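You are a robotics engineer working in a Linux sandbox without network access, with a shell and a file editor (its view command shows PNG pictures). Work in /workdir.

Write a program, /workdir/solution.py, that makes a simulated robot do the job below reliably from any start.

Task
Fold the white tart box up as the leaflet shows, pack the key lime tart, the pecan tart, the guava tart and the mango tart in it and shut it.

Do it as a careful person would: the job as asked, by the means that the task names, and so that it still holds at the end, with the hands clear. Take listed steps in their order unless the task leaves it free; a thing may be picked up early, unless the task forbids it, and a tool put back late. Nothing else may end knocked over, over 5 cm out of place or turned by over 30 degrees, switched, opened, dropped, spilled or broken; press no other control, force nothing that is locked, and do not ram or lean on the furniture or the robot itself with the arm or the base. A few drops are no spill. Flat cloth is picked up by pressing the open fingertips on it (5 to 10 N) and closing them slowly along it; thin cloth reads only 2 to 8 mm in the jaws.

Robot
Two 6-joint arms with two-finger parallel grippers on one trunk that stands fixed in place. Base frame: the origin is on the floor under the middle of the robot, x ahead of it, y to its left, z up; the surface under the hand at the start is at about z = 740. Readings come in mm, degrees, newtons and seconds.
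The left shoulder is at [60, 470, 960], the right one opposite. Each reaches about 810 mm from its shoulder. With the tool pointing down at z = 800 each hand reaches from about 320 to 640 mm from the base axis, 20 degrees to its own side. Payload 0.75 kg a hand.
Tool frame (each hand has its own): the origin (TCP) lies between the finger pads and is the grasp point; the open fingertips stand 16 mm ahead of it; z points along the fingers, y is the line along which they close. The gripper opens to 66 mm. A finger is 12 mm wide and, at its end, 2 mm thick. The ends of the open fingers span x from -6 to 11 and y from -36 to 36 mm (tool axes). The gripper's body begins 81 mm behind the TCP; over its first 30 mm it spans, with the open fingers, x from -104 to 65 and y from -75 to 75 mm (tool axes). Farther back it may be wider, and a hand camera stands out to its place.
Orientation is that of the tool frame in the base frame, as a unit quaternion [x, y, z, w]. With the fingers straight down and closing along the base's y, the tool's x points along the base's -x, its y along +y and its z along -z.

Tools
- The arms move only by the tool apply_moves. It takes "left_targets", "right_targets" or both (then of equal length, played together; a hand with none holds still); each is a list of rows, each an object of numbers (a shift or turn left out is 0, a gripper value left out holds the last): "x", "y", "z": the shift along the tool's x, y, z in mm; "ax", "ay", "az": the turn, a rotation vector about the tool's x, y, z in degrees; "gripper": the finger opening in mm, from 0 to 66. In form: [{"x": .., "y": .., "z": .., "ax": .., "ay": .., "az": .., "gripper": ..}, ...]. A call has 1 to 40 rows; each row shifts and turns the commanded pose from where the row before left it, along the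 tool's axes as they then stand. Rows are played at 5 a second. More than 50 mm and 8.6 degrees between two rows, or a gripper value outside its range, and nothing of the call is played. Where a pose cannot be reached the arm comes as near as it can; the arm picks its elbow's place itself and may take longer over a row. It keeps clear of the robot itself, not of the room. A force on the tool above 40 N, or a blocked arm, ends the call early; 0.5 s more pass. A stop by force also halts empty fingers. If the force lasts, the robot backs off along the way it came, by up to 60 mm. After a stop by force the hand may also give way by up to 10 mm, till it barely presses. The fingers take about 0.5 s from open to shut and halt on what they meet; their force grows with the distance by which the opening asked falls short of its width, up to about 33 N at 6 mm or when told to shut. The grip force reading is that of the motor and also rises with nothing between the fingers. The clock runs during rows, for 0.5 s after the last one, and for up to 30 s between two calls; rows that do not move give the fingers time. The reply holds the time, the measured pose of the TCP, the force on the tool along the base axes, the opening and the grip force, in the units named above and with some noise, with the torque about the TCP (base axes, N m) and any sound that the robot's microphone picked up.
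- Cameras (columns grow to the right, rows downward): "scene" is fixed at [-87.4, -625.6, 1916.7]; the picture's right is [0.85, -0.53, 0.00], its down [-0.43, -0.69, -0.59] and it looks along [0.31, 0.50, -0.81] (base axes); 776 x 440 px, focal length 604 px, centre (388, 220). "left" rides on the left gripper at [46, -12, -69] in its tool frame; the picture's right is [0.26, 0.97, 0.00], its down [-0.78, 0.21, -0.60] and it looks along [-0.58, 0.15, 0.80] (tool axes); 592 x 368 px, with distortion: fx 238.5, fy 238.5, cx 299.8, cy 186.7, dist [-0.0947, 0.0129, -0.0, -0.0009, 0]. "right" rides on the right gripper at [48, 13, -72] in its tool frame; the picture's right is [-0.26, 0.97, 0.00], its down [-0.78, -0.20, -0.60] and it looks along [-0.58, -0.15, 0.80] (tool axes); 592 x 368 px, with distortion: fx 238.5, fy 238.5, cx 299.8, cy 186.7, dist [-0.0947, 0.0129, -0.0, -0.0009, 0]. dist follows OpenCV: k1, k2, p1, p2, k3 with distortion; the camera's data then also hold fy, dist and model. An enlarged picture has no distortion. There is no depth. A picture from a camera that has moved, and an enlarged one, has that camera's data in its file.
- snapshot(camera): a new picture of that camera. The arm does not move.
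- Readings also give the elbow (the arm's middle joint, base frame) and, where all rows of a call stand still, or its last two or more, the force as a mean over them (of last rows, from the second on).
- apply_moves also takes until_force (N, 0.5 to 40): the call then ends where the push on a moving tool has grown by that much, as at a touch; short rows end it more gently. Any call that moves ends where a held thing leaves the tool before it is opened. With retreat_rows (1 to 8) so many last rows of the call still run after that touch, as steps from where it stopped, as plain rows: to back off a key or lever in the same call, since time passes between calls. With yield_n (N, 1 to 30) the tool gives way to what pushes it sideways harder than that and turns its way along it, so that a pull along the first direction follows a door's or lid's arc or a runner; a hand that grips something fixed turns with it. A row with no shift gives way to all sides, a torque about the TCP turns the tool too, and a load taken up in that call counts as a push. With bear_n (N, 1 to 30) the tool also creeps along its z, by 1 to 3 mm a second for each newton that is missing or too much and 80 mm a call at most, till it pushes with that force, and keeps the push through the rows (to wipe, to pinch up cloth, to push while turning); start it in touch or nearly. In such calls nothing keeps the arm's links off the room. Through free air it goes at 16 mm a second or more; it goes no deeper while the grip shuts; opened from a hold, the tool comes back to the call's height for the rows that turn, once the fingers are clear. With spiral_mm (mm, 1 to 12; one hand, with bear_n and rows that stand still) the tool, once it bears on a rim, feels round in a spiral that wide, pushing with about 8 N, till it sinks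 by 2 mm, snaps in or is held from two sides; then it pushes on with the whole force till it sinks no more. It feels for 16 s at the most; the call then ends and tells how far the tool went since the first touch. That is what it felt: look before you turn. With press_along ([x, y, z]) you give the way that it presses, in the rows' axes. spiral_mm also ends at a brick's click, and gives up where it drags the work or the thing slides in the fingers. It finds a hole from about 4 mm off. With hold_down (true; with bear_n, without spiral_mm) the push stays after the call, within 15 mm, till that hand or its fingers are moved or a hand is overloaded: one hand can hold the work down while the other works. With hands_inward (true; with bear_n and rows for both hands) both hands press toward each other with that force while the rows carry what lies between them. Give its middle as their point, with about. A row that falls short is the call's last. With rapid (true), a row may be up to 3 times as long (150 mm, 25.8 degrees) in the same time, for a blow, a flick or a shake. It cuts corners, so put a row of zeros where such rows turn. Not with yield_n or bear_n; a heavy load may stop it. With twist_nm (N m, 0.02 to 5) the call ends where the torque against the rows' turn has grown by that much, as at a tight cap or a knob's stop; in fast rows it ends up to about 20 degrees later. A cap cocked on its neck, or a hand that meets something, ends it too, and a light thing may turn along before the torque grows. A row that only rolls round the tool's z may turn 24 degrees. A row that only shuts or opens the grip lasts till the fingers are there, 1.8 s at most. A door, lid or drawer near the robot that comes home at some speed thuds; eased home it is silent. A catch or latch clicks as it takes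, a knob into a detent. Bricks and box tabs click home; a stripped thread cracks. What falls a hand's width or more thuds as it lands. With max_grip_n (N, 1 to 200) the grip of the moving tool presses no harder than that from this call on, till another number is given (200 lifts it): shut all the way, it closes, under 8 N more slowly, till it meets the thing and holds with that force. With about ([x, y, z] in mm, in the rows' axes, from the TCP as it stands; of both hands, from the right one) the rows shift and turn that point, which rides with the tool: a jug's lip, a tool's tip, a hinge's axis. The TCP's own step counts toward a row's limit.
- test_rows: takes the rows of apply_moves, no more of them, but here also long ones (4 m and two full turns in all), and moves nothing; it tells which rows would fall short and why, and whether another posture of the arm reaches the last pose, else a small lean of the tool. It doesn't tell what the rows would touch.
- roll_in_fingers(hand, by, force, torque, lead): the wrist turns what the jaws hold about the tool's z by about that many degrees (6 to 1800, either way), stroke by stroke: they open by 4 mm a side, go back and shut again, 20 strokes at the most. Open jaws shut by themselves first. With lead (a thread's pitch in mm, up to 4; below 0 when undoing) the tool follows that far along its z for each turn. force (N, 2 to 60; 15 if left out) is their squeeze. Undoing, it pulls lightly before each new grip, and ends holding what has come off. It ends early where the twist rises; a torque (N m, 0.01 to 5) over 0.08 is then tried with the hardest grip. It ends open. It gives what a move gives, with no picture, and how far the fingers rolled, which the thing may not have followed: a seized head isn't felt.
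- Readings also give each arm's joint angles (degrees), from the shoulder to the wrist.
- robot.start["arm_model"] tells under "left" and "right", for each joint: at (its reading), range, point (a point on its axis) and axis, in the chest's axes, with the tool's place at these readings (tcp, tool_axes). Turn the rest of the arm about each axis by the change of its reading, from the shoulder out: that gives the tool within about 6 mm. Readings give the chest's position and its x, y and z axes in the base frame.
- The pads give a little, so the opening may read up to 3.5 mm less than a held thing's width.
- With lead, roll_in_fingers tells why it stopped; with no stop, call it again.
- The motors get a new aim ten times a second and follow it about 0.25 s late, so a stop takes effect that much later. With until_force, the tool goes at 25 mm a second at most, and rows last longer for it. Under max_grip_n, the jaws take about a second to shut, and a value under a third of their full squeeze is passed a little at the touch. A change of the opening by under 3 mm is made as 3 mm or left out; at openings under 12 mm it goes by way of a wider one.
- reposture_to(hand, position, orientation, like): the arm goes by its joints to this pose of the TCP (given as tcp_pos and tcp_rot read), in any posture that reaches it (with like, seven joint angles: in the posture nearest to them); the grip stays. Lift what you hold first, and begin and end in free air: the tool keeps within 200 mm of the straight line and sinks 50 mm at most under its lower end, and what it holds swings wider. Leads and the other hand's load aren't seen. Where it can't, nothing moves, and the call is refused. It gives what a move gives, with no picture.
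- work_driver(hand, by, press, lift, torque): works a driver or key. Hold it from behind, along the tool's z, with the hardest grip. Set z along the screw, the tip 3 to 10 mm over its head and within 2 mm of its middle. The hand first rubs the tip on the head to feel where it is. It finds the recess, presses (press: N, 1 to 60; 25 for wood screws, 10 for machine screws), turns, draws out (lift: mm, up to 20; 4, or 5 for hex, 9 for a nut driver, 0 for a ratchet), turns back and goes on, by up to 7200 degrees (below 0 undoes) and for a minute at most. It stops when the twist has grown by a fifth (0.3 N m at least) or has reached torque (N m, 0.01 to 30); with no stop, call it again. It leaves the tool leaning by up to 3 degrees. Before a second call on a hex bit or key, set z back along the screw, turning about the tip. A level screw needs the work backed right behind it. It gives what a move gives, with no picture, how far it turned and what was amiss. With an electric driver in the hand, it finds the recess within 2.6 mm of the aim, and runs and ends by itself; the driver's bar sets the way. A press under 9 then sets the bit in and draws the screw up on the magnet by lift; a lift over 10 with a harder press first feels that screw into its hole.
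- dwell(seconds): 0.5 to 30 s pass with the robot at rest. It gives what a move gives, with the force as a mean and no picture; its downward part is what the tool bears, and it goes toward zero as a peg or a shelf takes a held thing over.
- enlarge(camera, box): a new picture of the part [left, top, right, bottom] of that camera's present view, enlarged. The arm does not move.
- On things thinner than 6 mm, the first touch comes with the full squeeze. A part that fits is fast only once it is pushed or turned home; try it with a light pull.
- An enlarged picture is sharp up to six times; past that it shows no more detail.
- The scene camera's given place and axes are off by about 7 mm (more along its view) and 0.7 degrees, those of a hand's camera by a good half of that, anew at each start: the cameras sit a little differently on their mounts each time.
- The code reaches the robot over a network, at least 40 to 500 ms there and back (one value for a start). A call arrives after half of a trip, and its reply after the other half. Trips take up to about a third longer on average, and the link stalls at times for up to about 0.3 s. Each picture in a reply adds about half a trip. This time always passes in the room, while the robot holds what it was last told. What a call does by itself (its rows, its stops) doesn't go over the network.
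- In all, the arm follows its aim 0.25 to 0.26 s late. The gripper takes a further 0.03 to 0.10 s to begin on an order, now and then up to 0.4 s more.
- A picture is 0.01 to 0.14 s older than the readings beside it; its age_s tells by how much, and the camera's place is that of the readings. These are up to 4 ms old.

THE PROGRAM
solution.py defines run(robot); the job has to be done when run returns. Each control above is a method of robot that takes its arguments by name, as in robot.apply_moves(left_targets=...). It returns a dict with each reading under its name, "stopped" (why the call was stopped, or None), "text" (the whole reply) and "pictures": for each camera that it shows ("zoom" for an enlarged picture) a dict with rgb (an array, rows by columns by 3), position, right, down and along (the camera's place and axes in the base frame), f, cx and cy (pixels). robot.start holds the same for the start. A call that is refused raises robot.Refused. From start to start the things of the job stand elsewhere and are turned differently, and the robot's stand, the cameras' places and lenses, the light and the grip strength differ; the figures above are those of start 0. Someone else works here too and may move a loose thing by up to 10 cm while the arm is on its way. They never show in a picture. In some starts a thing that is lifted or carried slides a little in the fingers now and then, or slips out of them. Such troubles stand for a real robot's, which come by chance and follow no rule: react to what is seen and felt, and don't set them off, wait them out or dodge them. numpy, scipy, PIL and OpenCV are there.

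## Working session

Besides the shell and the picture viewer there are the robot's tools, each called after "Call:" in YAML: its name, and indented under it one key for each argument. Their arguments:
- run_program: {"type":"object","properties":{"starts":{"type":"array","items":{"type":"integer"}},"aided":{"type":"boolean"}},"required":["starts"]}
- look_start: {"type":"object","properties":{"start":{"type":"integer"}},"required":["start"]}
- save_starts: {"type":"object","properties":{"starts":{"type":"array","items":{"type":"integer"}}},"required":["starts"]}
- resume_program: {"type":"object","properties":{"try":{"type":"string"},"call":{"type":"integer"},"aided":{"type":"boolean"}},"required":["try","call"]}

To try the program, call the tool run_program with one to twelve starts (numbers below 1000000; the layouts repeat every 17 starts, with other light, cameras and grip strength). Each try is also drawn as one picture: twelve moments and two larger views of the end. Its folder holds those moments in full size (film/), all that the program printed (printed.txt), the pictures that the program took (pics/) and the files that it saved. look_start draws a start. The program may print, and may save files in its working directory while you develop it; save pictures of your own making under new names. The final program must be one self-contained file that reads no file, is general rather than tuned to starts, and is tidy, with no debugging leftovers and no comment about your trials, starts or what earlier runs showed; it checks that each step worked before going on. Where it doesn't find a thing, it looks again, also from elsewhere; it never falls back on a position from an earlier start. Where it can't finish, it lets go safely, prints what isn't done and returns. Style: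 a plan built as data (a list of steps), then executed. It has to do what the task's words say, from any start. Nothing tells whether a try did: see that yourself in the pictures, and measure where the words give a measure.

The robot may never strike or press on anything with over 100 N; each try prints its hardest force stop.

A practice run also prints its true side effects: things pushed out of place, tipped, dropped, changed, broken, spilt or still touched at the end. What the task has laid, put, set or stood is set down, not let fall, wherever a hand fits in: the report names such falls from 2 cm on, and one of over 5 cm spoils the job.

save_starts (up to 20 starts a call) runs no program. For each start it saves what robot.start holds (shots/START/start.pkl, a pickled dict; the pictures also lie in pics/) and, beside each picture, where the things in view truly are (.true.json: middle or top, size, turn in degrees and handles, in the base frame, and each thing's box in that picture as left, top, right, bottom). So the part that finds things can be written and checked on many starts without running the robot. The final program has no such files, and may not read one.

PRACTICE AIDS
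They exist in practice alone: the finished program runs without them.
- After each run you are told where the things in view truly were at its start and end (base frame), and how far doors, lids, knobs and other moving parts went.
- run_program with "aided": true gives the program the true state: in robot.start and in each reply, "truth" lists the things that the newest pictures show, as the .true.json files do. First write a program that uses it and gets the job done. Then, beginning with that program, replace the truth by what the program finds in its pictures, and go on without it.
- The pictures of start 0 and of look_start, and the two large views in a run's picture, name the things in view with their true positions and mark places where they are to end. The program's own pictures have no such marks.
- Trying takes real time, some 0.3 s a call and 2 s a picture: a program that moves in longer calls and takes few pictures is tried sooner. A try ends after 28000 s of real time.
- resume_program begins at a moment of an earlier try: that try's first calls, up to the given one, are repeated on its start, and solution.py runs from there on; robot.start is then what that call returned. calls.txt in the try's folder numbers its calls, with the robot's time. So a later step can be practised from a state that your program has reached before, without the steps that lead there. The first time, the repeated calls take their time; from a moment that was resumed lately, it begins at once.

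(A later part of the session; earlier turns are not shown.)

```bash
cd /workdir; grep -v "   go" runs/062_start13/log.txt | grep -v "refine box\|calibrate miss" | cut -c1-220 | head -90
```

```text
#0 t=0 STEP 0 find the leaflet
#1 t=0   refine leaflet None 0.98/141 [682.9 237.6  -4.8] moved [ -9.1 -10.4   1.2] 
#1 t=0   -> ok 
#1 t=0 STEP 1 find the blank
#2 t=0   -> ok 
#2 t=0 STEP 2 calibrate the arms
#24 t=78   -> ok 
#24 t=78   errors left [-0.3  0.3 -0.2  1.9  0.9 -3.6 -0.2  2.7 -0.5 -0.6  1.5  4.5 -0.2  0.1  0.1 -0.1 -0.1]
#24 t=78   errors right [-0.3 -0.3  0.1  1.1  1.5  1.1  0.2 -2.6  1.4  1.1  1.  -3.5 -0.1  0.2  0.  -0.2 -0.1]
#24 t=78 STEP 3 measure the leaflet
#28 t=86   refine leaflet left 0.98/197 [682.3 226.   -4.9] moved [-0.6 -1.6 -0.1] 
#28 t=86   -> ok 
#28 t=86 STEP 4 move the tin out of the way
#31 t=96   refine tin right 0.94/63 [ 484.5 -219.2   23.2] moved [-1.5 -1.2 -0.8] ([490.0, -218.0], 113.0)
#31 t=96   -> ok 
#31 t=96 STEP 5 put the blank within reach
#31 t=96 DRAG [404.8  72.4  -7.5] -> [342. 127.]
#43 t=120   fit(44) 0.98/315 x=355.0 y=112.4 yaw=-9.6 [] err x=-5.8 y=-1.8 yaw=-0.3 0.4s
#43 t=120 HELP x=360.8
#43 t=120   -> ok 
#43 t=120 STEP 6 calibrate the arms there
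#65 t=186   -> ok 
#65 t=186   errors left [-0.5  0.1  0.1  2.   0.7 -3.7 -0.2  0.9 -0.2 -0.1  1.5  4.5 -0.2  0.1  0.1 -0.  -0.2]
#65 t=186   errors right [-0.5  0.1 -0.2  1.   1.6  0.9 -0.1 -0.7  0.5  1.8  2.9 -6.2  0.1  0.3 -0.  -0.1 -0.1]
#65 t=186 STEP 7 raise a side
#84 t=246   fit(44) 0.96/367 x=356.3 y=114.3 yaw=-9.1 side+=91.9 ear++=-35.7 ear+-=-39.9 ['139/0.91', '50/0.81', '23/0.92'] err x=-4.0 y=-1.8 yaw=+0.0 0.4s
#84 t=246   -> ok 
#84 t=246 STEP 8 turn the lid to the left
#84 t=246   -> ok 
#84 t=246 STEP 9 raise a side
#84 t=246 CARRY [356.3 114.3  -9.1] -> [400.  93.  -5.]
#96 t=269   fit(44) 0.96/379 x=402.4 y=88.5 yaw=-4.8 [] err x=-4.0 y=-1.6 yaw=-0.2 0.5s
#115 t=321   fit(44) 0.93/398 x=405.5 y=89.1 yaw=-5.8 side-=92.9 ear-+=-60.0 ear--=-40.0 ['54/0.74', '0/0.00', '34/0.87'] err ear-+=-20.8 x=-3.7 y=-1.1 yaw=-0.0 2.0s
#115 t=321   fit(150) 0.93/398 x=405.5 y=89.1 yaw=-5.8 side-=92.9 ear-+=-60.0 ear--=-40.0 ['54/0.74', '0/0.00', '34/0.87'] err ear-+=-20.8 x=-3.7 y=-1.1 yaw=-0.0 2.4s
#119 t=332   fit(44) 0.79/446 x=404.3 y=88.4 yaw=-5.9 side-=89.6 ear-+=-37.0 ear--=-38.0 ['90/0.76', '12/0.60', '21/0.70'] err side-=-2.8 x=-4.9 y=-1.8 yaw=-0.1 0.5s
#119 t=332   -> ok 
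#119 t=332 STEP 10 fold an ear in
#137 t=380   fit(44) 0.94/340 x=405.2 y=89.3 yaw=-5.5 ear-+=88.3 ['19/0.61'] err x=-4.0 y=-1.9 yaw=-0.1 0.5s
#137 t=380   -> ok 
#137 t=380 STEP 11 fold an ear in
#137 t=380 CARRY [405.2  89.3  -5.5] -> [380.  154.   -0.3]
#149 t=407   fit(44) 0.94/378 x=379.6 y=151.7 yaw=-0.5 [] err x=-3.9 y=-1.5 yaw=-0.1 0.5s
#168 t=456   fit(44) 0.92/405 x=379.5 y=151.2 yaw=-0.4 ear--=91.5 ['19/0.79'] err x=-3.8 y=-2.0 yaw=-0.2 0.5s
#168 t=456   -> ok 
#168 t=456 STEP 12 fold an ear in
#186 t=499   fit(44) 0.92/333 x=379.8 y=153.7 yaw=-0.1 ear++=88.9 ['15/0.68'] err x=-3.4 y=-1.6 yaw=-0.2 0.5s
#186 t=499   -> ok 
#186 t=499 STEP 13 fold an ear in
#205 t=555   fit(44) 0.83/303 x=380.5 y=155.9 yaw=-0.3 ear+-=89.1 ['24/0.89'] err x=-4.1 y=-0.3 yaw=+0.0 0.5s
#205 t=555   -> ok 
#205 t=555 STEP 14 raise the front wall
#205 t=555 CARRY [380.5 155.9  -0.3] -> [345. 125.  -2.]
#217 t=580   fit(44) 0.87/314 x=345.1 y=124.7 yaw=-1.7 [] err x=-3.7 y=-1.5 yaw=-0.2 0.5s
#236 t=627   fit(44) 0.85/293 x=345.5 y=125.9 yaw=-1.8 front=49.1 ['75/1.00'] err side-=-3.1 x=-4.0 y=-0.3 yaw=-0.1 0.5s
#236 t=627   -> ok 
#236 t=627 STEP 15 roll the inner wall over
#245 t=651 TEXT ['stopped in row 20 (right hand): the held thing left the tool; the commanded pose is now the measured one']
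#249 t=659 TEXT ['stopped in row 4 (right hand): the held thing left the tool; the commanded pose is now the measured one']
#257 t=674   fit(44) 0.85/254 x=344.8 y=50.9 yaw=-1.2 front=52.5 rim=15.1 inner=108.0 ['57/0.74', '57/0.74', '57/0.74'] err rim=-42.6 inner=+50.1 side-=-3.7 x=-4.5 y=-1.3 yaw=-0.3 1.4s
#257 t=674 HELP rim=57.7 inner=57.9
#257 t=674   -> FAILED 
#257 t=674 STEP 15 roll the inner wall over
#275 t=715   fit(44) 0.67/217 x=342.2 y=33.6 yaw=-0.5 front=19.0 rim=120.0 inner=114.0 ['38/0.40', '35/0.64', '0/0.00'] err rim=+70.0 inner=+70.3 x=-4.3 y=-1.8 yaw=+0.1 1.4s
#275 t=715   fit(150) 0.67/218 x=342.2 y=33.7 yaw=-0.5 front=18.9 rim=120.0 inner=114.0 ['38/0.40', '35/0.64', '0/0.00'] err rim=+70.0 inner=+70.3 x=-4.3 y=-1.7 yaw=+0.1 1.9s
#279 t=724   fit(44) 0.78/383 x=342.1 y=35.9 yaw=-0.5 front=22.9 rim=8.6 inner=81.2 ['135/0.92', '107/0.92', '106/0.93'] err front=+5.1 rim=-41.4 inner=+37.5 side-=-3.3 x=-4.4 y=+0.4 yaw=-0.0 1.5s
#279 t=724 HELP rim=50.0 inner=43.7
#279 t=724   -> FAILED 
#279 t=724 STEP 15 roll the inner wall over
#298 t=771   fit(44) 0.84/266 x=342.7 y=-28.2 yaw=-0.5 front=12.2 rim=120.0 ['35/0.64', '35/0.69', '0/0.00'] err front=-2.9 rim=+74.5 inner=-44.7 x=-3.9 y=-1.4 yaw=-0.2 1.5s
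#298 t=771   fit(150) 0.84/265 x=342.7 y=-28.2 yaw=-0.5 front=12.2 rim=120.0 ['35/0.64', '35/0.69', '0/0.00'] err front=-2.9 rim=+74.5 inner=-44.7 x=-3.9 y=-1.5 yaw=-0.2 1.9s
#302 t=780   fit(44) 0.83/412 x=342.3 y=-26.0 yaw=-0.6 front=21.6 rim=-2.3 inner=86.3 ['118/0.90', '88/0.88', '87/0.88'] err front=+6.5 rim=-47.8 inner=+41.6 ear++=+2.5 side-=-3.8 x=-4.2 y=+0.8 yaw=-0.2 1.5s
#302 t=780 HELP rim=45.5 inner=44.7
#302 t=780   -> FAILED 
#302 t=780 STEP 15 roll the inner wall over
#302 t=780 CARRY [342.3 -26.   -0.6] -> [343.  123.   -2.7]
#314 t=807   fit(44) 0.90/332 x=342.0 y=119.8 yaw=-2.5 [] err side-=-3.3 x=-4.6 y=-1.2 yaw=-0.1 0.5s
#332 t=848   fit(44) 0.87/319 x=342.4 y=54.3 yaw=-2.3 front=12.6 rim=55.0 inner=38.8 ['107/0.97', '97/0.97', '97/0.98'] err rim=+8.5 inner=-7.6 side-=-3.2 x=-3.9 y=-0.9 yaw=-0.2 1.6s
#332 t=848 HELP rim=46.5 inner=46.4
#332 t=848   -> FAILED 
#332 t=848 END 15
```

```bash
cd /workdir; awk '/STEP 15/{c++} c==1' runs/062_start13/log.txt | cut -c1-230 | head -30; echo; awk '/STEP 15/{c++} c==1' runs/062_start0/log.txt | cut -c1-230 | head -30; grep -n "def " dev/steps.py
```

```text
#236 t=627 STEP 15 roll the inner wall over
#237 t=632    go L [ 2.  25.8 83.1] e=[-1.   0.8 -0.9] w=0.0 | x=350 y=126 yaw=-2
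#238 t=632   refine box left 0.89/33 [343.8 125.3  -1.5] moved [-1.7 -0.6  0.3] err side-=-3.1 x=-5.8 y=-0.9 yaw=+0.2
#239 t=634    go L [ 2.9 23.6 15.9] e=[-0.1 -1.4  0.9] w=0.0 | x=350 y=126 yaw=-2
#240 t=637    go L [ 2.5 24.   2.4] e=[-0.5 -1.  -1.6] w=0.0 | x=350 y=126 yaw=-2
#241 t=640    go R [   5.  -201.2   56.9] e=[2.  1.3 0.9] w=65.9 | x=350 y=126 yaw=-2
#242 t=640   refine box right 0.36/21 [346.1 126.3  -1.6] moved [0.6 0.4 0.2] err side-=-3.1 x=-3.5 y=+0.6 yaw=+0.2
#243 t=641    go R [   1.1 -189.4   38.9] e=[-1.9  0.1 -1. ] w=65.9 | x=350 y=126 yaw=-2
#244 t=645    go R [  0.1 -94.1  83.5] e=[-2.9  1.   1.9] w=26.6 | front=90 x=350 y=126 yaw=-2
#245 t=651 TEXT ['stopped in row 20 (right hand): the held thing left the tool; the commanded pose is now the measured one']
#246 t=653    go L [ 3.1 23.3  2.5] e=[ 0.1 -1.7 -1.5] w=0.0 | front=90 rim=98 inner=31 side-=90 x=350 y=126 yaw=-1
#247 t=654    go R [  2.8 -68.2  29.7] e=[-0.2  0.6  6. ] w=34.2 | front=90 rim=98 inner=31 side-=90 x=350 y=126 yaw=-1
#247 t=654    go R [  2.8 -68.2  29.7] e=[-0.2  0.6  6. ] w=34.2 | front=90 rim=98 inner=31 side-=90 x=350 y=126 yaw=-1
#248 t=657    go L [  2.8  68.7 117.9] e=[-0.2 -1.3  2.9] w=0.0 | front=90 rim=98 inner=31 side-=90 x=350 y=127 yaw=-2
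#249 t=659 TEXT ['stopped in row 4 (right hand): the held thing left the tool; the commanded pose is now the measured one']
#250 t=662    go R [   2.9 -142.1   19.1] e=[-0.1  2.2  4.1] w=35.1 | front=90 rim=98 inner=50 side-=90 x=349 y=54 yaw=-1
#250 t=662    go R [   2.9 -142.1   19.1] e=[-0.1  2.2  4.1] w=35.1 | front=90 rim=98 inner=50 side-=90 x=349 y=54 yaw=-1
#251 t=665    go R [   4.5 -147.3   22.1] e=[1.5 5.  7.1] w=9.4 | front=90 rim=70 inner=110 side-=90 x=349 y=60 yaw=-1
#252 t=667    go R [   5.  -147.9   23.7] e=[2.  4.3 8.7] w=40.5 | front=87 rim=70 inner=76 side-=90 x=350 y=48 yaw=-1
#253 t=668    go R [   4.3 -149.    99.5] e=[1.3 3.2 9.5] w=39.5 | rim=58 inner=58 x=349 y=52 yaw=-1
#254 t=671    go R [  25.9 -139.1  144. ] e=[-0.1 -0.5  0.2] w=65.5 | front=52 rim=58 inner=58 x=349 y=52 yaw=-1
#255 t=674    go L [ 22.5  85.6 179.4] e=[ 0.3 -0.1  4.3] w=65.9 | front=52 rim=58 inner=58 side-=90 x=349 y=52 yaw=-1
#257 t=674   fit(44) 0.85/254 x=344.8 y=50.9 yaw=-1.2 front=52.5 rim=15.1 inner=108.0 ['57/0.74', '57/0.74', '57/0.74'] err rim=-42.6 inner=+50.1 side-=-3.7 x=-4.5 y=-1.3 yaw=-0.3 1.4s
#257 t=674 HELP rim=57.7 inner=57.9
#257 t=674   -> FAILED 

#224 t=538 STEP 15 roll the inner wall over
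#224 t=538 CARRY [363.2 146.3  -4.8] -> [345. 125.  -2.]
#225 t=543    go R [  12.3 -525.5  301.6] e=[1.3 1.7 1.6] w=65.8 | x=365 y=143 yaw=-5
#226 t=546    go L [90.3 31.8 91.6] e=[-1.1  1.8  0.1] w=49.9 | x=365 y=143 yaw=-5
#227 t=546   refine box left 0.72/89 [362.5 145.6  -4.8] moved [-0.8 -0.6  0. ] err side-=-3.3 x=-2.9 y=+2.5 yaw=+0.5
#228 t=548    go L [92.6 29.  32.6] e=[ 1.2 -1.  -0.9] w=49.9 | x=365 y=143 yaw=-5
#229 t=549    go L [92.1 29.5 31.2] e=[ 0.7 -0.5 -2.3] w=1.8 | x=366 y=143 yaw=-5
#230 t=550    go L [71.4 12.5 31.6] e=[-2.   0.8 -1.9] w=1.8 | x=345 y=123 yaw=-2
#231 t=552    go L [88.5 30.8 32.1] e=[-2.9  0.8 -1.4] w=35.8 | x=345 y=123 yaw=-2
#232 t=553    go L [90.4 29.9 91.6] e=[-1.  -0.1  0.1] w=35.8 | x=345 y=123 yaw=-2
#233 t=556    go R [  28.1 -139.7  143.3] e=[ 1.5 -1.1 -0.3] w=65.8 | x=345 y=123 yaw=-2
#234 t=558    go L [ 21.6  73.8 178.6] e=[ 2.8 -1.8 -2.9] w=65.8 | x=345 y=123 yaw=-2
#236 t=558   fit(44) 0.89/306 x=342.7 y=125.6 yaw=-1.8 [] err side-=-3.4 x=-2.1 y=+2.4 yaw=+0.3 0.5s
#237 t=563    go L [ 0.6 26.8 83. ] e=[-2.4  1.8 -1. ] w=0.0 | x=345 y=123 yaw=-2
#238 t=563   refine box left 0.89/65 [342.4 125.2  -1.9] moved [-0.3 -0.5 -0.1] err side-=-3.4 x=-2.4 y=+2.0 yaw=+0.3
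#239 t=564    go L [ 3.1 26.1 18.9] e=[0.1 1.1 3.9] w=0.0 | x=345 y=123 yaw=-2
#240 t=567    go L [ 3.  25.2  1.9] e=[-0.   0.2 -2.1] w=0.0 | x=345 y=122 yaw=-2
#241 t=569    go R [   0.9 -202.6   52.5] e=[-2.1 -0.1 -3.4] w=65.8 | x=345 y=122 yaw=-2
#242 t=569   refine box right 0.53/35 [346.4 126.1  -2.2] moved [ 3.7  0.5 -0.4] err side-=-3.4 x=+1.3 y=+3.9 yaw=-0.0
#243 t=571    go R [   3.  -188.7   39.9] e=[0.  0.8 0. ] w=65.8 | x=345 y=122 yaw=-2
#244 t=574    go R [ -0.  -93.7  83. ] e=[-3.   1.4  1.5] w=26.6 | front=89 x=345 y=122 yaw=-2
#245 t=579 TEXT ['stopped in row 20 (right hand): the held thing left the tool; the commanded pose is now the measured one']
#246 t=581    go L [ 4.7 23.7  2.1] e=[ 1.7 -1.3 -1.9] w=0.0 | front=90 rim=97 inner=24 x=345 y=122 yaw=-2
#247 t=583    go R [  4.5 -65.6  30.8] e=[1.5 3.2 7. ] w=35.0 | front=90 rim=97 inner=26 x=346 y=123 yaw=-2
#247 t=583    go R [  4.5 -65.6  30.8] e=[1.5 3.2 7. ] w=35.0 | front=90 rim=97 inner=26 x=346 y=123 yaw=-2
#248 t=586    go L [  3.9  69.5 121.2] e=[ 0.9 -0.5  6.2] w=0.0 | front=90 rim=97 inner=27 x=346 y=124 yaw=-2
#249 t=590    go R [   3. -142.   16.] e=[-0.   2.2  1. ] w=35.4 | front=90 rim=97 inner=53 x=343 y=49 yaw=-2
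#250 t=592    go R [   4.4 -146.3   21.5] e=[1.4 5.9 6.4] w=9.1 | front=90 rim=69 inner=111 x=344 y=55 yaw=-1
#251 t=594    go R [   5.2 -146.6   25.6] e=[ 2.2  5.6 10.6] w=40.3 | front=86 rim=68 inner=75 x=344 y=45 yaw=-1
#252 t=595    go R [   4.9 -150.5   97.5] e=[1.9 1.8 7.4] w=40.2 | rim=57 inner=60 x=343 y=48 yaw=-1
2:def cs(a): return np.cos(np.radians(a)),np.sin(np.radians(a))
4:    def __init__(s,d): s.o,s.R=d.boxpose()
5:    def P(s,*p): return s.o+s.R@np.array(p,float)
6:    def V(s,*v): return s.R@np.array(v,float)
7:    def T(s,lean,y):
9:def up(d,h,dz):
11:def hold(d,h,x,y,R=None,force=20,above=90,w=66):
16:def side(d,s,y0=45,top=160,force=12):
18:    def arc(a,f=4):
27:def ang(d,name): return d.T[name]['now']
28:def carry(d,h,s,to,yaw,y0=50):
37:def ear(d,h,s,e,top=153,r=43,z=33,flip=1,lean=0,t0=-22):
41:    def pose(t,height=z,g=None):
52:def swing(d,h,tip,R,q6=None):
57:def walk(d,h,b,n,t,sg,e,along):
60:    def P(x,z,roll,yaw,scoop,F=None,g=None):
70:def F_(b,y,z,lean,w,finger=0,F=None):
72:def pin(d,y,lean,force):
79:def pt(fw,T,r,out=0):
81:def precrease(d):
91:def precrease2(d):
97:def pinchlift(d):
105:def roll(d):
107:    def over(p,r=33,F=None):
110:    def arc(a,r=38,lean=42): c,n=cs(a); return F_(b,-83.2-r*c-1.5*n,1.5+r*n-1.5*c,lean,66,-1,(4*n,4*c))
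121:def front_lift(d):
125:    def arc(a,r=80): c,n=cs(a); return P(83.2+r*c+2*n,r*n,0,0,42)
129:def roll2(d):
131:    def over(p,r=36,F=None):
134:    def arc(a,r=88): c,n=cs(a); return F_(b,-83.2-r*c-2*n,r*n,42,66,1)
144:def walktest(d,h,n,t,sg,e,along,name,N,down,spin,err,top=25,yaw=10):
147:    def P(x,z,roll,yaw,scoop,F=None,g=None):
158:def tip_hold(d,h,x,y,R,force,above=50):
165:def latch(d):
167:    def W(y,z,lean,w=None): return F_(b,y,z,lean,(y+86)/cs(lean)[0],1,(0,-3))[:2]+((y+86)/cs(lean)[0] if w is None else w,b.V(0,0,-3))
173:def roll3(d):
175:    def over(p,r=36,F=None):
178:    def arc(a,r=88): c,n=cs(a); return F_(b,-83.2-r*c-2*n,r*n,42,66,1)
188:def latch(d,dy=-70,L=-10,down=7):
190:    def W(y,z,lean,w,s=0,F=(0,-3)): return F_(b,y+s,z,lean,w,1,F)
198:def rimpress(d,forces=(8,14,19)):
204:def grab_front(d,down=8):
208:def backwall(d,tilt=12):
210:    def T(a,f=3): Q=rot(b.V(1,0,0),a); return (piv+Q@(p-piv),Q@R,None,(0,0,-f))
211:    def arc(a,r=232,lean=45): c,n=cs(a); return at(b.P(0,79.8+r*c+2*n,1.5+r*n-2*c),b.T((0,-lean),(0,1,0)),(3,0,0),0)
219:def click(d):
225:def rimpress(d,forces=(8,14,18)):
232:def grab_front(d,down=8):
237:def backwall(d,tilt=12):
239:    def T(a,f=3): Q=rot(b.V(1,0,0),a); return (piv+Q@(p-piv),Q@R,None,(0,0,-f))
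240:    def arc(a,r=232,lean=45,f=0): c,n=cs(a); return at(b.P(0,79.8+r*c+2*n,1.5+r*n-2*c),b.T((0,-lean),(0,1,0)),(3,0,0),0,b.V(0,-f*n,f*c))
249:    def __init__(s,d):
253:    def set(s,a,be):
255:def wing_twist(d,s,top=110):
257:    def pose(t,y=247,g=None):
265:def wing_squeeze(d,s,top=158,t0=50):
267:    def pose(t,y=246,r=27,h=6.):
275:def wing_squeeze(d,s,top=158,t0=60):
277:    def pose(t,y=246,back=0,r=27,h=6.):
285:def backwall(d,tilt=30):
287:    def T(a,f=3): Q=rot(b.V(1,0,0),a); return (piv+Q@(p-piv),Q@R,None,(0,0,-f))
288:    def arc(a,r,lean,t=0,f=0):
299:def wing_squeeze(d,s,top=158,t0=55,lam=20,ahead=8):
301:    def pose(t,y=246,back=0,r=33):
311:def grip(d,h,w,n=4,**kw):
315:def wing_squeeze(d,s,last=13,t0=55,lam=20,ahead=8):
317:    def pose(t,y=246,back=0,r=33,w=None,f=0):
328:def wing_squeeze(d,s,last=13,lam=20,ahead=8):
330:    def pose(w,phi,ra=27,y=246,back=0,f=0):
340:def chain(angles,lengths,out=0):
344:def flap_twist(d,top=98,low=30):
346:    def pose(a,g,r=27,w=None):
355:def rim_hold(d,force=15):
360:def shut1(d):
362:    def pose(a,be,l,lean,out=4):
368:def shut2(d):
370:    def F(de,g,r=28,lean=45,out=3,f=None):
387:def shut1(d):
389:    def pose(a,be,l,lean,out=4):
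395:def shut2(d):
397:    def F(de,g,w,lean,r=26,out=2,f=None):
406:    def T(de,w,lean,f=None,out=2):
413:def pack(d,name,x,y,force=3.5,lean=14,az=0):
```

```bash
cd /workdir; sed -n '70,78p;173,203p;219,231p' dev/steps.py; ls runs/057*; grep -n "latch\|roll3\|inner wall" runs/05[0-7]*/printed.txt | head -20; ls runs | tr '\n' ' ' | cut -c1-900
```

```text
def F_(b,y,z,lean,w,finger=0,F=None):
    return at(b.P(0,y,z),b.T((0,lean),(0,1,0)),(3,finger*w/2,0),w,F if F is None else b.V(0,*F))
def pin(d,y,lean,force):
    b=Bx(d); R=b.T((0,-lean),(0,1,0)); P=lambda z,F=None:(b.P(3,y,z+1),R,0,F)
    p=d.arm['left'].tip(d.arm['left'].q)[0]
    if p[2]<760: d.go(left=[(p+[0,0,5],None),(p+[0,0,45],None)],quiet=True)
    else: swing(d,'left',*P(80)[:2])
    d.go(left=[P(45),P(12)],free=True,quiet=True)
    d.go(left=[P(3),P(3,(0,0,-force))],step=5)
def roll3(d):
    b=Bx(d); d.mute=('back',)
    def over(p,r=36,F=None):
        c,n=cs(p); y=-83.2+6.9*min(p/110,1)+r*n-2*c; z=54.5+r*c+2*n; lean=np.interp(p,(0,45,90,120,150,180),(42,35,30,20,12,6))
        Ly=np.interp(p,(45,90),(-105,-86)); return F_(b,y,z,lean,min(66,(y-Ly)/cs(lean)[0]),1,F or (4*max(c,0.5),-3*n))
    def arc(a,r=88): c,n=cs(a); return F_(b,-83.2-r*c-2*n,r*n,42,66,1)
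    d.go(right=[F_(b,-175,75,42,66,1),F_(b,-165,62,42,66,1)],free=True,quiet=True)
    d.go(right=[arc(a) for a in (50,60,70,80)]+[over(0)],step=8)
    d.go(right=[over(p) for p in (15,30,45,60,75,90,100,110)],step=5,spin=3)
    W=lambda y,z,lean,w,F:F_(b,y,z,lean,w,1,F)
    d.go(right=[over(p) for p in (120,130,140)]+[W(-53,21,9,33,(-2,-3)),W(-57,15,4,32,(-5,-3)),W(-60,12,0,32,(-8,0))],step=4,spin=3)
    d.go(right=[W(-66,12,-2,32,(-11,1)),W(-74,12,-3,32,(-11,1))],step=3)
    d.go(right=[W(-74,12,-3,32,(-16,1))]*3,step=3)
    d.go(right=[W(-74,12,-3,32,(0,0)),W(-65,12,-3,32,(0,0))],step=3)
    d.go(right=[up(d,'right',70)])
def latch(d,dy=-70,L=-10,down=7):
    b=Bx(d); d.mute=('back',)
    def W(y,z,lean,w,s=0,F=(0,-3)): return F_(b,y+s,z,lean,w,1,F)
    d.go(right=[W(-53,21,10,33),W(-56,16,6,30,dy/3),W(-57,13,0,30,dy*2/3),W(-57,12,L,35,dy)],step=8,spin=3,max_grip_n=200)
    d.go(right=[W(-57,12,L,35,dy,(0,-down))])
    p,R=d.arm['right'].tip(d.arm['right'].q); p=p+b.V(0,-8,0)
    d.go(right=[(p,R,0,(0,0,-down))]*8)
    d.call('snapshot',camera='right')
    d.go(right=[(p,R,40,(0,0,0))]*4)
    d.go(right=[up(d,'right',70)])
def rimpress(d,forces=(8,14,19)):
    b=Bx(d); P=lambda z,w,F=None,L=0:F_(b,-79.5,z,L,w,0,F)
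    d.go(right=[P(78,0)]*3+[P(66,0)],free=True,quiet=True)
    d.go(right=[P(57,0)],step=4,quiet=True)
    for f in forces: d.go(right=[P(57,0,(0,-f))]*2)
    d.go(right=[P(57,0),P(78,0)],step=8)
def click(d):
    b=Bx(d); P=lambda z,w,F=None,L=0:F_(b,-79.5,z,L,w,0,F)
    d.go(right=[P(75,36),P(34,36)],free=True,quiet=True)
    d.go(right=[P(34,0)]*6,max_grip_n=10,quiet=True)
    d.go(right=[P(34,0,(0,-8))]*2+[P(24,0,(0,-12)),P(14,0,(0,-12))],step=3)
    d.go(right=[P(14,0,(0,0))]*2+[P(14,30)]*3+[P(80,30)],quiet=True)
def rimpress(d,forces=(8,14,18)):
    b=Bx(d); R=b.T((0,0),(-1,0,0)); P=lambda z,F=None:at(b.P(0,-78,z),R,(3,0,0),66,F)
    swing(d,'right',*P(85)[:2])
    d.go(right=[P(80),P(66)],free=True,quiet=True)
    d.go(right=[P(57)],step=4,quiet=True)
    for f in forces: d.go(right=[P(57,(0,0,-f))]*2)
    d.go(right=[P(57),P(85)],step=8)
calls.txt
film
film.png
pics
printed.txt
solution.py
states.pkl
002_start13 003_start13 004_start13 005_start13 005_start6 006_start13 007_start13 008_start13 009_start13 010_start13 010_start6 011_start13 012_start13 013_start13 014_start13 015_start13 016_start13 017_start13 018_start13 019_start13 020_start13 021_start13 022_start13 023_start13 024_start13 025_start13 026_start13 027_start13 028_start13 029_start13 030_start13 031_start13 032_start13 033_start13 034_start13 035_start13 036_start13 037_start13 038_start13 039_start13 040_start13 041_start13 042_start13 043_start13 044_start13 045_start13 046_start13 047_start13 048_start13 049_start13 050_start13 051_start13 052_start13 053_start13 054_start13 055_start13 056_start13 057_start13 058_start13 059_start13 060_start13 061_start0 061_start14 062_start0 062_start13 
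```

```bash
cd /workdir; sed -n 1,108p dev/devrig.py | cut -c1-220 | head -70
```

```text
import pickle, os, time
np.set_printoptions(precision=1, suppress=True, linewidth=170)
class Rig:
    mute=(); hush=False
    def __init__(s,robot,resume=None):
        s.robot=robot; s.T={}; s.n=0; s.states={}
        s.arm={h:Arm(h,robot.start) for h in SIDES} if resume is None else None
        if resume:
            import glob
            st=pickle.load(open(glob.glob(f'/workdir/runs/{resume[0]}_*/states.pkl')[0],'rb'))
            s.states={k:v for k,v in st.items() if k<=resume[1]}
            s.n=resume[1]; a,s.T=pickle.loads(st[s.n]); s.arm={}
            for h in SIDES: s.arm[h]=Arm.__new__(Arm); s.arm[h].__dict__.update(a[h])
        s.take(robot.start,0)
    def take(s,r,n=1):
        s.n+=n; s.last=r
        for t in r.get('truth',[]) or []:
            t=dict(t,n=s.n); s.T[t['name'].replace('white tart box ','')]=t
        if 'left_tcp_pos' in r:
            for a in s.arm.values(): a.read(r)
        if n and r.get('stopped'):
            for a in s.arm.values(): a.q=a.q_read.copy(); a.aim=(a.p_read,a.R_read); a.push=np.zeros(3); a.extra=np.zeros(6)
        s.keep(); return r
    def keep(s):
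        s.states[s.n]=pickle.dumps(({h:a.__dict__ for h,a in s.arm.items()},s.T)); pickle.dump(s.states,open('states.pkl','wb'))
    def call(s,name,**kw): return s.take(getattr(s.robot,name)(**kw))
    def dense(s,h,way,step,spin):
        a=s.arm[h]; p,R=a.tip(a.q); out=[]; f0=getattr(a,'push',np.zeros(3))
        for w in way:
            q=p if w[0] is None else np.array(w[0],float); Q=R if len(w)<2 or w[1] is None else w[1]; g=w[2] if len(w)>2 else None; f=np.array(w[3],float) if len(w)>3 and w[3] is not None else np.zeros(3)
            v=rotvec(R.T@Q); n=max(1,int(np.ceil(max(np.linalg.norm(q-p)/step,np.linalg.norm(v)/spin,np.linalg.norm(f-f0)/4)-1e-6)))
            out+=[(p+(q-p)*k/n,R@turn(v*k/n),g,f0+(f-f0)*k/n) for k in range(1,n+1)]; p,R,f0=q,Q,f
        a.push=f0
        return out
    def go(s,left=None,right=None,step=25,spin=5,free=False,quiet=False,**kw):
        before={h:getattr(s.arm[h],'push',np.zeros(3)) for h in SIDES}
        for k in range(6):
            for h in SIDES: s.arm[h].push=before[h]
            P={h:s.dense(h,v,step*.7**k,spin*.7**k) for h,v in (('left',left),('right',right)) if v}
            n=max(map(len,P.values()))
            P={h:s.arm[h].rows(v+[v[-1]]*(n-len(v))) for h,v in P.items()}
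            if all(np.linalg.norm([r[c] for c in 'xyz'])<49 and np.linalg.norm([r[c] for c in ('ax','ay','az')])<8.4 for v in P.values() for r,_ in v): break
        worst=99; low=99
        for i in range(n):
            Q=[(P[h][i][1][0] if h in P else s.arm[h].q) for h in SIDES]; T=[s.arm[h].tip(q) for h,q in zip(SIDES,Q)]; T=[(p-TIP*R[:,2],R) for p,R in T]
            W=[P[h][i][0].get('gripper',s.arm[h].width) if h in P else s.arm[h].width for h in SIDES]
            if i%2==0 or i==n-1: worst=min(worst,hands_apart(T,W))
            for h,(p,R),w in zip(SIDES,T,W): low=min(low,(box_points(hand_boxes(h,w)[:5],2)@R.T+p)[:,2].min()-740)
        if worst<12 or low<5: print(f'WARN before #{s.n+1}: hands {worst:.0f} apart, body {low:.0f} over table')
        for i in range(0,n,40):
            r=s.call('apply_moves',**{h+'_targets':[a for a,b in v[i:i+40]] for h,v in P.items()},**kw)
            for h,v in P.items(): a=s.arm[h]; a.q,a.way,a.aim=v[i:i+40][-1][1]
            if r['stopped'] or 'out of reach' in r['text']:
                print('STOP',r['stopped'],[l for l in r['text'].split('\n') if 'reach' in l])
                for h in SIDES: a=s.arm[h]; a.q=a.q_read.copy(); a.aim=(a.p_read,a.R_read); a.push=np.zeros(3); a.extra=np.zeros(6)
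                break
            extra=[l for l in r['text'].split('\n') if not l.startswith(('left_','right_','time','chest','left joints','right joints','stops so'))]
            if any(extra): print('TEXT',extra)
        if not quiet and not s.hush: s.show(P)
        if free:
            for h in P: s.arm[h].learn(0.6)
        s.keep(); return r
    def settle(s,h,tries=3,tol=0.8,limit=14,quiet=False):
        a=s.arm[h]; a.extra=getattr(a,'extra',np.zeros(6))
        for k in range(tries):
            if np.linalg.norm(a.tip(a.q)[0]-a.tip(a.q_read)[0])<tol: break
            a.extra=a.extra+0.9*(a.q-a.q_read); m=np.linalg.norm(a.tip(a.q+a.extra)[0]-a.tip(a.q)[0])
            a.extra*=min(1,limit/m)
            s.go(**{h:[(None,None,None,getattr(a,'push',None))]*2},quiet=True)
        if not quiet: s.show([h])
```

```bash
cd /workdir; for r in 03[0-9] 04[0-9]; do :; done; grep -l "latch(d" runs/0[2-5]*/solution.py | head -0; for r in runs/0[23][0-9]_start13; do n=$(tail -12 $r/solution.py | grep -c "latch\|roll"); [ $n -gt 0 ] && echo $r; done; for r in 030 031 032; do echo == $r; tail -9 runs/${r}_start13/solution.py | cut -c1-260; done
```

```text
runs/024_start13
runs/032_start13
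runs/035_start13
runs/036_start13
runs/039_start13
== 030
            R=frame(-Z,yv); P=[(np.array([300,y,z+16.]),R)]+[(np.array([x,y,z+16.]),R) for x in range(295,140,-5)]
            p,Q=a.aim; rows=[]
            for p1,R1 in P:
                rows.append(dict(zip(('x','y','z','ax','ay','az'),map(float,np.r_[Q.T@(p1-p),rotvec(Q.T@R1)])))); p,Q=p1,R1
            try: r=robot.test_rows(**{h+'_targets':rows})
            except robot.Refused as e: print(e); continue
            m=re.search(r'rows? (\d+)',r['text']); out.append(f"{y}/{z}:{305-5*int(m.group(1)) if m else None}")
        print(h,name,' '.join(out))
    print(r['text'][:600])
== 031
    d.go(right=[arc(a) for a in (55,65,75,85)],step=8)
    d.go(right=[arc(a) for a in (95,100)],step=8)
    d.call('dwell',seconds=3); d.show(['right'])
    d.go(right=[arc(a) for a in (85,70,55,45)]+[P(200,60,0,0,42)],step=12)
def run(robot):
    d=rig(robot,13,('029',95)); a=d.arm['right']; b=Bx(d)
    d.go(right=[up(d,'right',-10)],free=True);d.go(right=[up(d,'right',10)],free=True)
    front_lift(d)
    d.call('snapshot',camera='right')
== 032
    for ps in ((150,160),(170,180)): d.go(right=[over(p) for p in ps],step=5,spin=3)
    d.go(right=[(None,None,0)]*5,max_grip_n=200)
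    d.go(right=[(None,None,30)]*3)
    d.go(right=[up(d,'right',70)])
def run(robot):
    d=rig(robot,13,('031',110))
    roll(d)
    d.call('snapshot',camera='right')
    d.zoom(Bx(d).P(0,0,20),150)
```

```bash
cd /workdir; for r in 036 037 038 039 040; do echo == $r; awk '/^def run/{f=1} f' runs/${r}_start13/solution.py | cut -c1-260 | head -16; done; cut -c1-200 runs/038_start13/printed.txt | head -30; cut -c1-200 runs/039_start13/printed.txt | head -30
```

```text
== 036
def run(robot):
    d=rig(robot,13,('034',126))
    roll(d)
    d.call('snapshot',camera='right')
    d.zoom(Bx(d).P(0,0,20),150)
== 037
def run(robot):
    d=rig(robot,13,('027',41)); d.show(); b=Bx(d)
    hold(d,'right',12,-30,above=60)
    R=b.T((8,-10),(1,0,0))
    def arc(a,f=3,r=44):
        c,n=cs(a); N=np.array([n,-c]); p=[91.4,1.5]+3.5*N+r*np.array([c,n])
        return (b.P(-p[0],58,p[1]),R,0,b.V(f*N[0],0,-f*N[1]))
    d.go(left=[(b.P(-125,58,80),R,0),arc(62,0)],free=True)
    for wait,f in ((1,5),(5,5),(25,5),(5,15)):
        d.go(left=[arc(a) for a in range(70,141,10)]+[arc(146,f)],step=7)
        d.call('dwell',seconds=wait); d.show(['left'])
        d.go(left=[arc(a,0) for a in range(130,59,-10)],step=8)
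        d.call('dwell',seconds=3); d.show(['left'])
== 038
def run(robot):
    d=rig(robot,13,('011',5)); d.show(); b=Bx(d); d.hush=True
    d.go(left=[(b.P(110,70,100),b.T((-5,-5),(1,0,0)))],free=True)
    hold(d,'right',-12,-30)
    side(d,1); d.show()
    d.go(right=[up(d,'right',15),(b.P(-10,-100,60),None)],quiet=True)
    carry(d,'left',1,(403,100),0)
    d.call('snapshot',camera='scene'); b=Bx(d)
    d.go(left=[(b.P(-100,90,100),b.T((5,-5),(1,0,0)))],free=True)
    hold(d,'right',12,-30,above=60)
    side(d,-1); d.show()
    d.go(right=[up(d,'right',60)],quiet=True)
    d.call('snapshot',camera='scene'); b=Bx(d); d.show()
    d.go(right=[(b.P(-10,-170,60),None)],quiet=True)
    carry(d,'left',1,(330,120),0)
    d.call('snapshot',camera='scene'); b=Bx(d)
== 039
def run(robot):
    d=rig(robot,13,('038',92)); d.mute=('back',); d.hush=True
    pin(d,25,28,22)
    front_lift(d); d.show(['right']); d.hush=False
    roll2(d)
    d.call('snapshot',camera='right')
== 040
def run(robot):
    d=rig(robot,13,('011',5)); d.show(); b=Bx(d); d.hush=True
    d.go(left=[(b.P(110,70,100),b.T((-5,-5),(1,0,0)))],free=True)
    hold(d,'right',-12,-30)
    side(d,1); d.show()
    d.go(right=[up(d,'right',15),(b.P(-10,-100,60),None)],quiet=True)
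    carry(d,'left',1,(403,100),0)
    d.call('snapshot',camera='scene'); b=Bx(d)
    d.go(left=[(b.P(-100,90,100),b.T((5,-5),(1,0,0)))],free=True)
    hold(d,'right',12,-30,above=60)
    side(d,-1); d.show()
    d.go(right=[up(d,'right',60)],quiet=True)
    d.call('snapshot',camera='scene'); b=Bx(d); d.show()
    d.go(right=[(b.P(-10,-170,60),None)],quiet=True)
    carry(d,'left',1,(340,120),0)
    d.call('snapshot',camera='scene'); b=Bx(d)
#5 t=10.4 L [-27.7  92.4  48.6] e=[-0.8 -1.7 -1.4] F=[-0.9  0.7 -5.6] w=65.9 R [  31.  -290.7  211.1] e=[1.  1.3 1.1] F=[-3.  -3.3 -0.2] w=65.9 | box 378,92,1 -5 t0 
#17 t=49.9 L [33.2 51.1 34.9] e=[ 4.1 -1.5  2.4] F=[ 9.2 -2.5 11. ] w=65.9 | box 377,95,0 -4 t0 rfe=-24.0 rbe=-24.0 rs=145.1
#19 t=54.1 L [92.4 52.3 85.8] e=[-0.6  1.1 -1.9] F=[-2.2  0.4 -3.8] w=65.9 R [-11.8 -24.    6.1] e=[-0.7  1.2 -2.1] F=[-2.9 -4.2 20.3] w=65.9 | box 377,95,0 -4 t0 rfe=-9.3 rbe=-9.3 rs=84.5
#37 t=99.4 L [-32.7  54.5  32.8] e=[0.5 0.1 0.3] F=[-9.4  6.6 14.3] w=65.9 | box 407,96,0 -1 t0 ls=147.2 lfe=-28.9 lbe=-28.9 rfe=-9.3 rbe=-9.3 rs=84.3
#39 t=103.4 L [-95.3  53.3  86.6] e=[ 1.9  0.7 -1.2] F=[ 5.1 -4.4 -3.6] w=65.8 R [ 14.  -23.4   6. ] e=[ 6.6 -2.4 -2.2] F=[ 2.3 -2.1 19.1] w=65.8 | box 407,96,0 -1 t0 ls=85.6 lfe=-12.5 lbe=-12.5 rfe=-
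#41 t=None L [-92.7  56.2  87. ] e=[ 0.7  1.3 -0.7] F=[ 4.5 -3.9 -4.4] w=65.8 R [ 11.6 -18.6  66.7] e=[-0.  -0.4 -1.5] F=[-0.9 -0.6 -4.9] w=65.9 | box 402,93,1 -2 t0 ls=85.5 lfe=-12.5 lbe=-12.5 rfe=-9
#56 t=140.8 L [70.6 48.1 32.8] e=[ 0. -0. -2.] F=[-4.5  5.8  1.3] w=2.1 | box 331,117,1 0 t0 ls=85.1 lfe=-12.5 rfe=-9.3 rbe=142.5 rs=88.8
#65 t=167.2 L [-66.2  44.3  33.5] e=[ 0.5  0.3 -1.5] F=[-3.2  5.3  3.3] w=2.1 | box 331,117,1 0 t0 ls=88.9 lfe=-12.5 lbe=141.7 rfe=-9.3 rbe=82.6 rs=84.8
#74 t=192.7 L [ 73.4 -55.4  32.9] e=[ 0.7 -0.7 -2. ] F=[ 5.4 -6.3 -1.7] w=3.1 | box 329,119,1 1 t0 ls=85.9 lfe=-12.5 lbe=82.1 iw=0.7 fw=-1.8 wt=0.7 rfe=137.5 rbe=82.6 rs=83.5
STOP None ["right hand out of reach, approached as far as the arm can: row 3 (row 3: the arm would meet the robot's body; short by 13.0 mm and 0.0 degrees)"]
#88 t=229.3 R [-68.8 -48.9  34. ] e=[ 2.2  2.6 -0.8] F=[-1.3 -4.8 -0.8] w=2.5 | box 329,116,1 1 t0 ls=85.3 lfe=139.4 lbe=82.1 rfe=80.0 rbe=82.6
#92 t=None L [ -1.7 116.7  93.7] e=[-2.4 -0.1 -2.4] F=[-1.4  0.6 -5.2] w=65.9 R [ -38.3 -147.9   88.4] e=[ 1.6  0.2 -1.6] F=[ 5.2  9.4 -1.6] w=20.2 | box 328,118,1 1 t0 ls=86.2 lfe=81.1 lbe=82.0 rfe=8
#104 t=275.1 R [  3.1 -53.5  99.7] e=[ 0.1 -0.3 -2. ] F=[-3.2 -6.6  2.5] w=65.9 | box 329,115,0 1 t0 ls=82.7 lfe=90.4 iw=4.4 fw=90.4 wt=5.4 rfe=90.5 rs=81.2
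#105 t=278.6 R [   3.  -174.    82.3] e=[-0.1  1.   0.2] F=[ 4.7  6.3 -4.3] w=65.9 | box 329,115,0 1 t0 ls=82.7 lfe=81.1 iw=1.4 fw=47.9 wt=1.4 rfe=80.0 rs=81.2
#107 t=284.4 R [  0.7 -92.8  84.2] e=[-2.1  2.2  2.6] F=[-4.3 -6.5  1.7] w=28.6 | box 329,115,0 1 t0 ls=81.1 lfe=89.2 iw=3.4 fw=88.2 wt=4.1 rfe=89.2 rs=79.5
#108 t=286.5 R [  2.5 -78.7  68.5] e=[-0.1  2.   4.2] F=[-3.8 -8.8  5.8] w=59.4 | box 329,115,0 1 t0 ls=80.9 lfe=106.0 iw=13.3 fw=92.6 wt=25.2 rfe=103.4 rs=79.4
#109 t=288.6 R [  3.6 -62.6  48.6] e=[1.1 1.2 4.9] F=[ -6.1 -11.9   8.9] w=52.6 | box 329,115,0 1 t0 ls=80.9 lfe=103.2 iw=36.3 fw=92.3 wt=45.5 rfe=103.2 rs=80.9
#110 t=290.7 R [  4.1 -60.7  44.2] e=[ 1.5  4.4 13.6] F=[ -7.4 -16.5  16.2] w=44.7 | box 329,115,0 1 t0 ls=82.0 lfe=100.3 iw=65.3 fw=91.6 wt=33.6 rfe=100.4 rs=82.0
#111 t=292.0 R [  4.4 -62.2  41.9] e=[ 1.7  6.6 18.2] F=[ -7.4 -14.6  16.6] w=40.3 | box 329,115,0 1 t0 ls=82.4 lfe=96.8 iw=87.1 fw=91.2 wt=21.3 rfe=96.9 rs=82.4
STOP stopped in row 2 (right hand): the held thing left the tool; the commanded pose is now the measured one []
#113 t=294.2 L [ 0.8 28.1  3.1] e=[0. 0. 0.] F=[-1.4  0.5  1. ] w=0.0 R [  4.6 -65.   32.4] e=[0. 0. 0.] F=[-1.  -1.9  1.9] w=35.3 | box 329,115,0 1 t0 ls=84.1 lfe=92.8 iw=90.6 fw=90.7 wt=37.5 rfe=92.
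#114 t=296.4 R [  4.7 -70.6  32.2] e=[ 1.8  4.3 13. ] F=[ -5.1 -10.3   3.2] w=25.9 | box 329,115,0 1 t0 ls=84.9 lfe=89.4 iw=103.5 fw=88.8 wt=38.2 rfe=89.4 rs=84.9
#115 t=297.7 R [  4.8 -71.8  31.6] e=[ 1.6  6.  13.8] F=[-5.8 -8.7  3.4] w=21.8 | box 329,113,1 1 t0 ls=85.5 lfe=89.5 iw=109.0 fw=89.1 wt=40.0 rfe=89.5 rs=85.5
#116 t=299.6 R [  4.9 -73.9  31.2] e=[ 2.   4.4 13.4] F=[-5.  -9.2  4.8] w=17.4 | box 329,114,1 2 t0 ls=86.5 lfe=89.5 iw=114.2 fw=89.5 wt=43.8 rfe=89.5 rs=86.5
#117 t=301.3 R [  4.7 -71.6  31.1] e=[ 1.9  6.5 13.2] F=[-0.3 -0.5  3.6] w=30.5 | box 329,113,0 2 t0 ls=86.7 lfe=89.4 iw=103.3 fw=87.8 wt=38.8 rfe=89.3 rs=86.7
#118 t=303.6 R [  5.7 -69.9  98. ] e=[ 1.   2.5 10.1] F=[-0.8 -1.  -4.2] w=30.0 | box 327,108,0 1 t0 ls=86.1 lfe=84.4 iw=63.0 fw=52.2 wt=23.7 rfe=83.5 rs=85.0
```

```bash
cd /workdir; for r in 041 042 043 044 045 046 047; do echo == $r; awk '/^def run/{f=1} f' runs/${r}_start13/solution.py | cut -c1-200 | head -12; done
```

```text
== 041
def run(robot):
    d=rig(robot,13,('040',28)); d.hush=True
    d.go(right=[(None,None,None,(0,0,-20))])
    for N,down,spin in ((6,3,3),(9,3,3),(6,3,1.5),(9,5,2),(12,3,2)):
        for err in (-2,0,2):
            walktest(d,'left',-X,-Y,-1,144.2,-60,'left side',N,down,spin,err)
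== 042
def run(robot):
    d=rig(robot,13,('040',25)); d.hush=True; b=Bx(d)
    d.go(left=[(b.P(-100,90,100),b.T((5,-5),(1,0,0)))],free=True)
    hold(d,'right',20,-30,above=60)
    side(d,-1); d.show()
    d.go(right=[up(d,'right',60)],quiet=True)
    d.call('snapshot',camera='scene'); b=Bx(d); d.show()
    d.go(right=[(b.P(-10,-170,60),None)],quiet=True)
    carry(d,'left',1,(345,120),0,y0=20)
    d.call('snapshot',camera='scene'); b=Bx(d)
    hold(d,'right',-45,-170,above=60,force=12)
    ear(d,'left',1,1,t0=-16)
== 043
def run(robot):
    d=rig(robot,13,('042',40)); d.hush=True; b=Bx(d)
    d.go(right=[(b.P(-10,-170,60),None)],quiet=True)
    carry(d,'left',1,(352,135),0,y0=20)
    d.call('snapshot',camera='scene'); b=Bx(d)
    tip_hold(d,'right',-35,-175,b.T((0,35),(0,1,0)),10)
    ear(d,'left',1,1)
    ear(d,'left',-1,1,flip=-1)
    ear(d,'left',1,-1,lean=12)
    tip_hold(d,'right',60,-175,b.T((0,35),(0,1,0)),10,30)
    ear(d,'left',-1,-1,flip=-1)
    d.go(right=[up(d,'right',15),(b.P(0,-200,80),None)],left=[up(d,'left',30),(b.P(0,30,110),None)],quiet=True)
== 044
def run(robot):
    d=rig(robot,13,('043',82)); d.mute=('back',); d.hush=True
    pin(d,25,28,22)
    front_lift(d); d.show(['right']); d.hush=False
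    roll2(d)
    d.call('snapshot',camera='right')
== 045
def run(robot):
    d=rig(robot,13,('044',103)); latch(d)
    d.call('snapshot',camera='right')
== 046
def run(robot):
    d=rig(robot,13,('043',82)); d.mute=('back',); d.hush=True; b=Bx(d)
    d.go(right=[(b.P(0,-250,80),None)])
    carry(d,'left',-1,(335,100),0,y0=0); d.call('snapshot',camera='scene'); d.go(left=[up(d,'left',20)])
    pin(d,35,35,24)
    front_lift(d); d.show(['right']); d.hush=False
    roll3(d)
    d.call('snapshot',camera='right')
== 047
def run(robot):
    d=rig(robot,13,('044',103)); latch(d)
    d.call('snapshot',camera='right')
```

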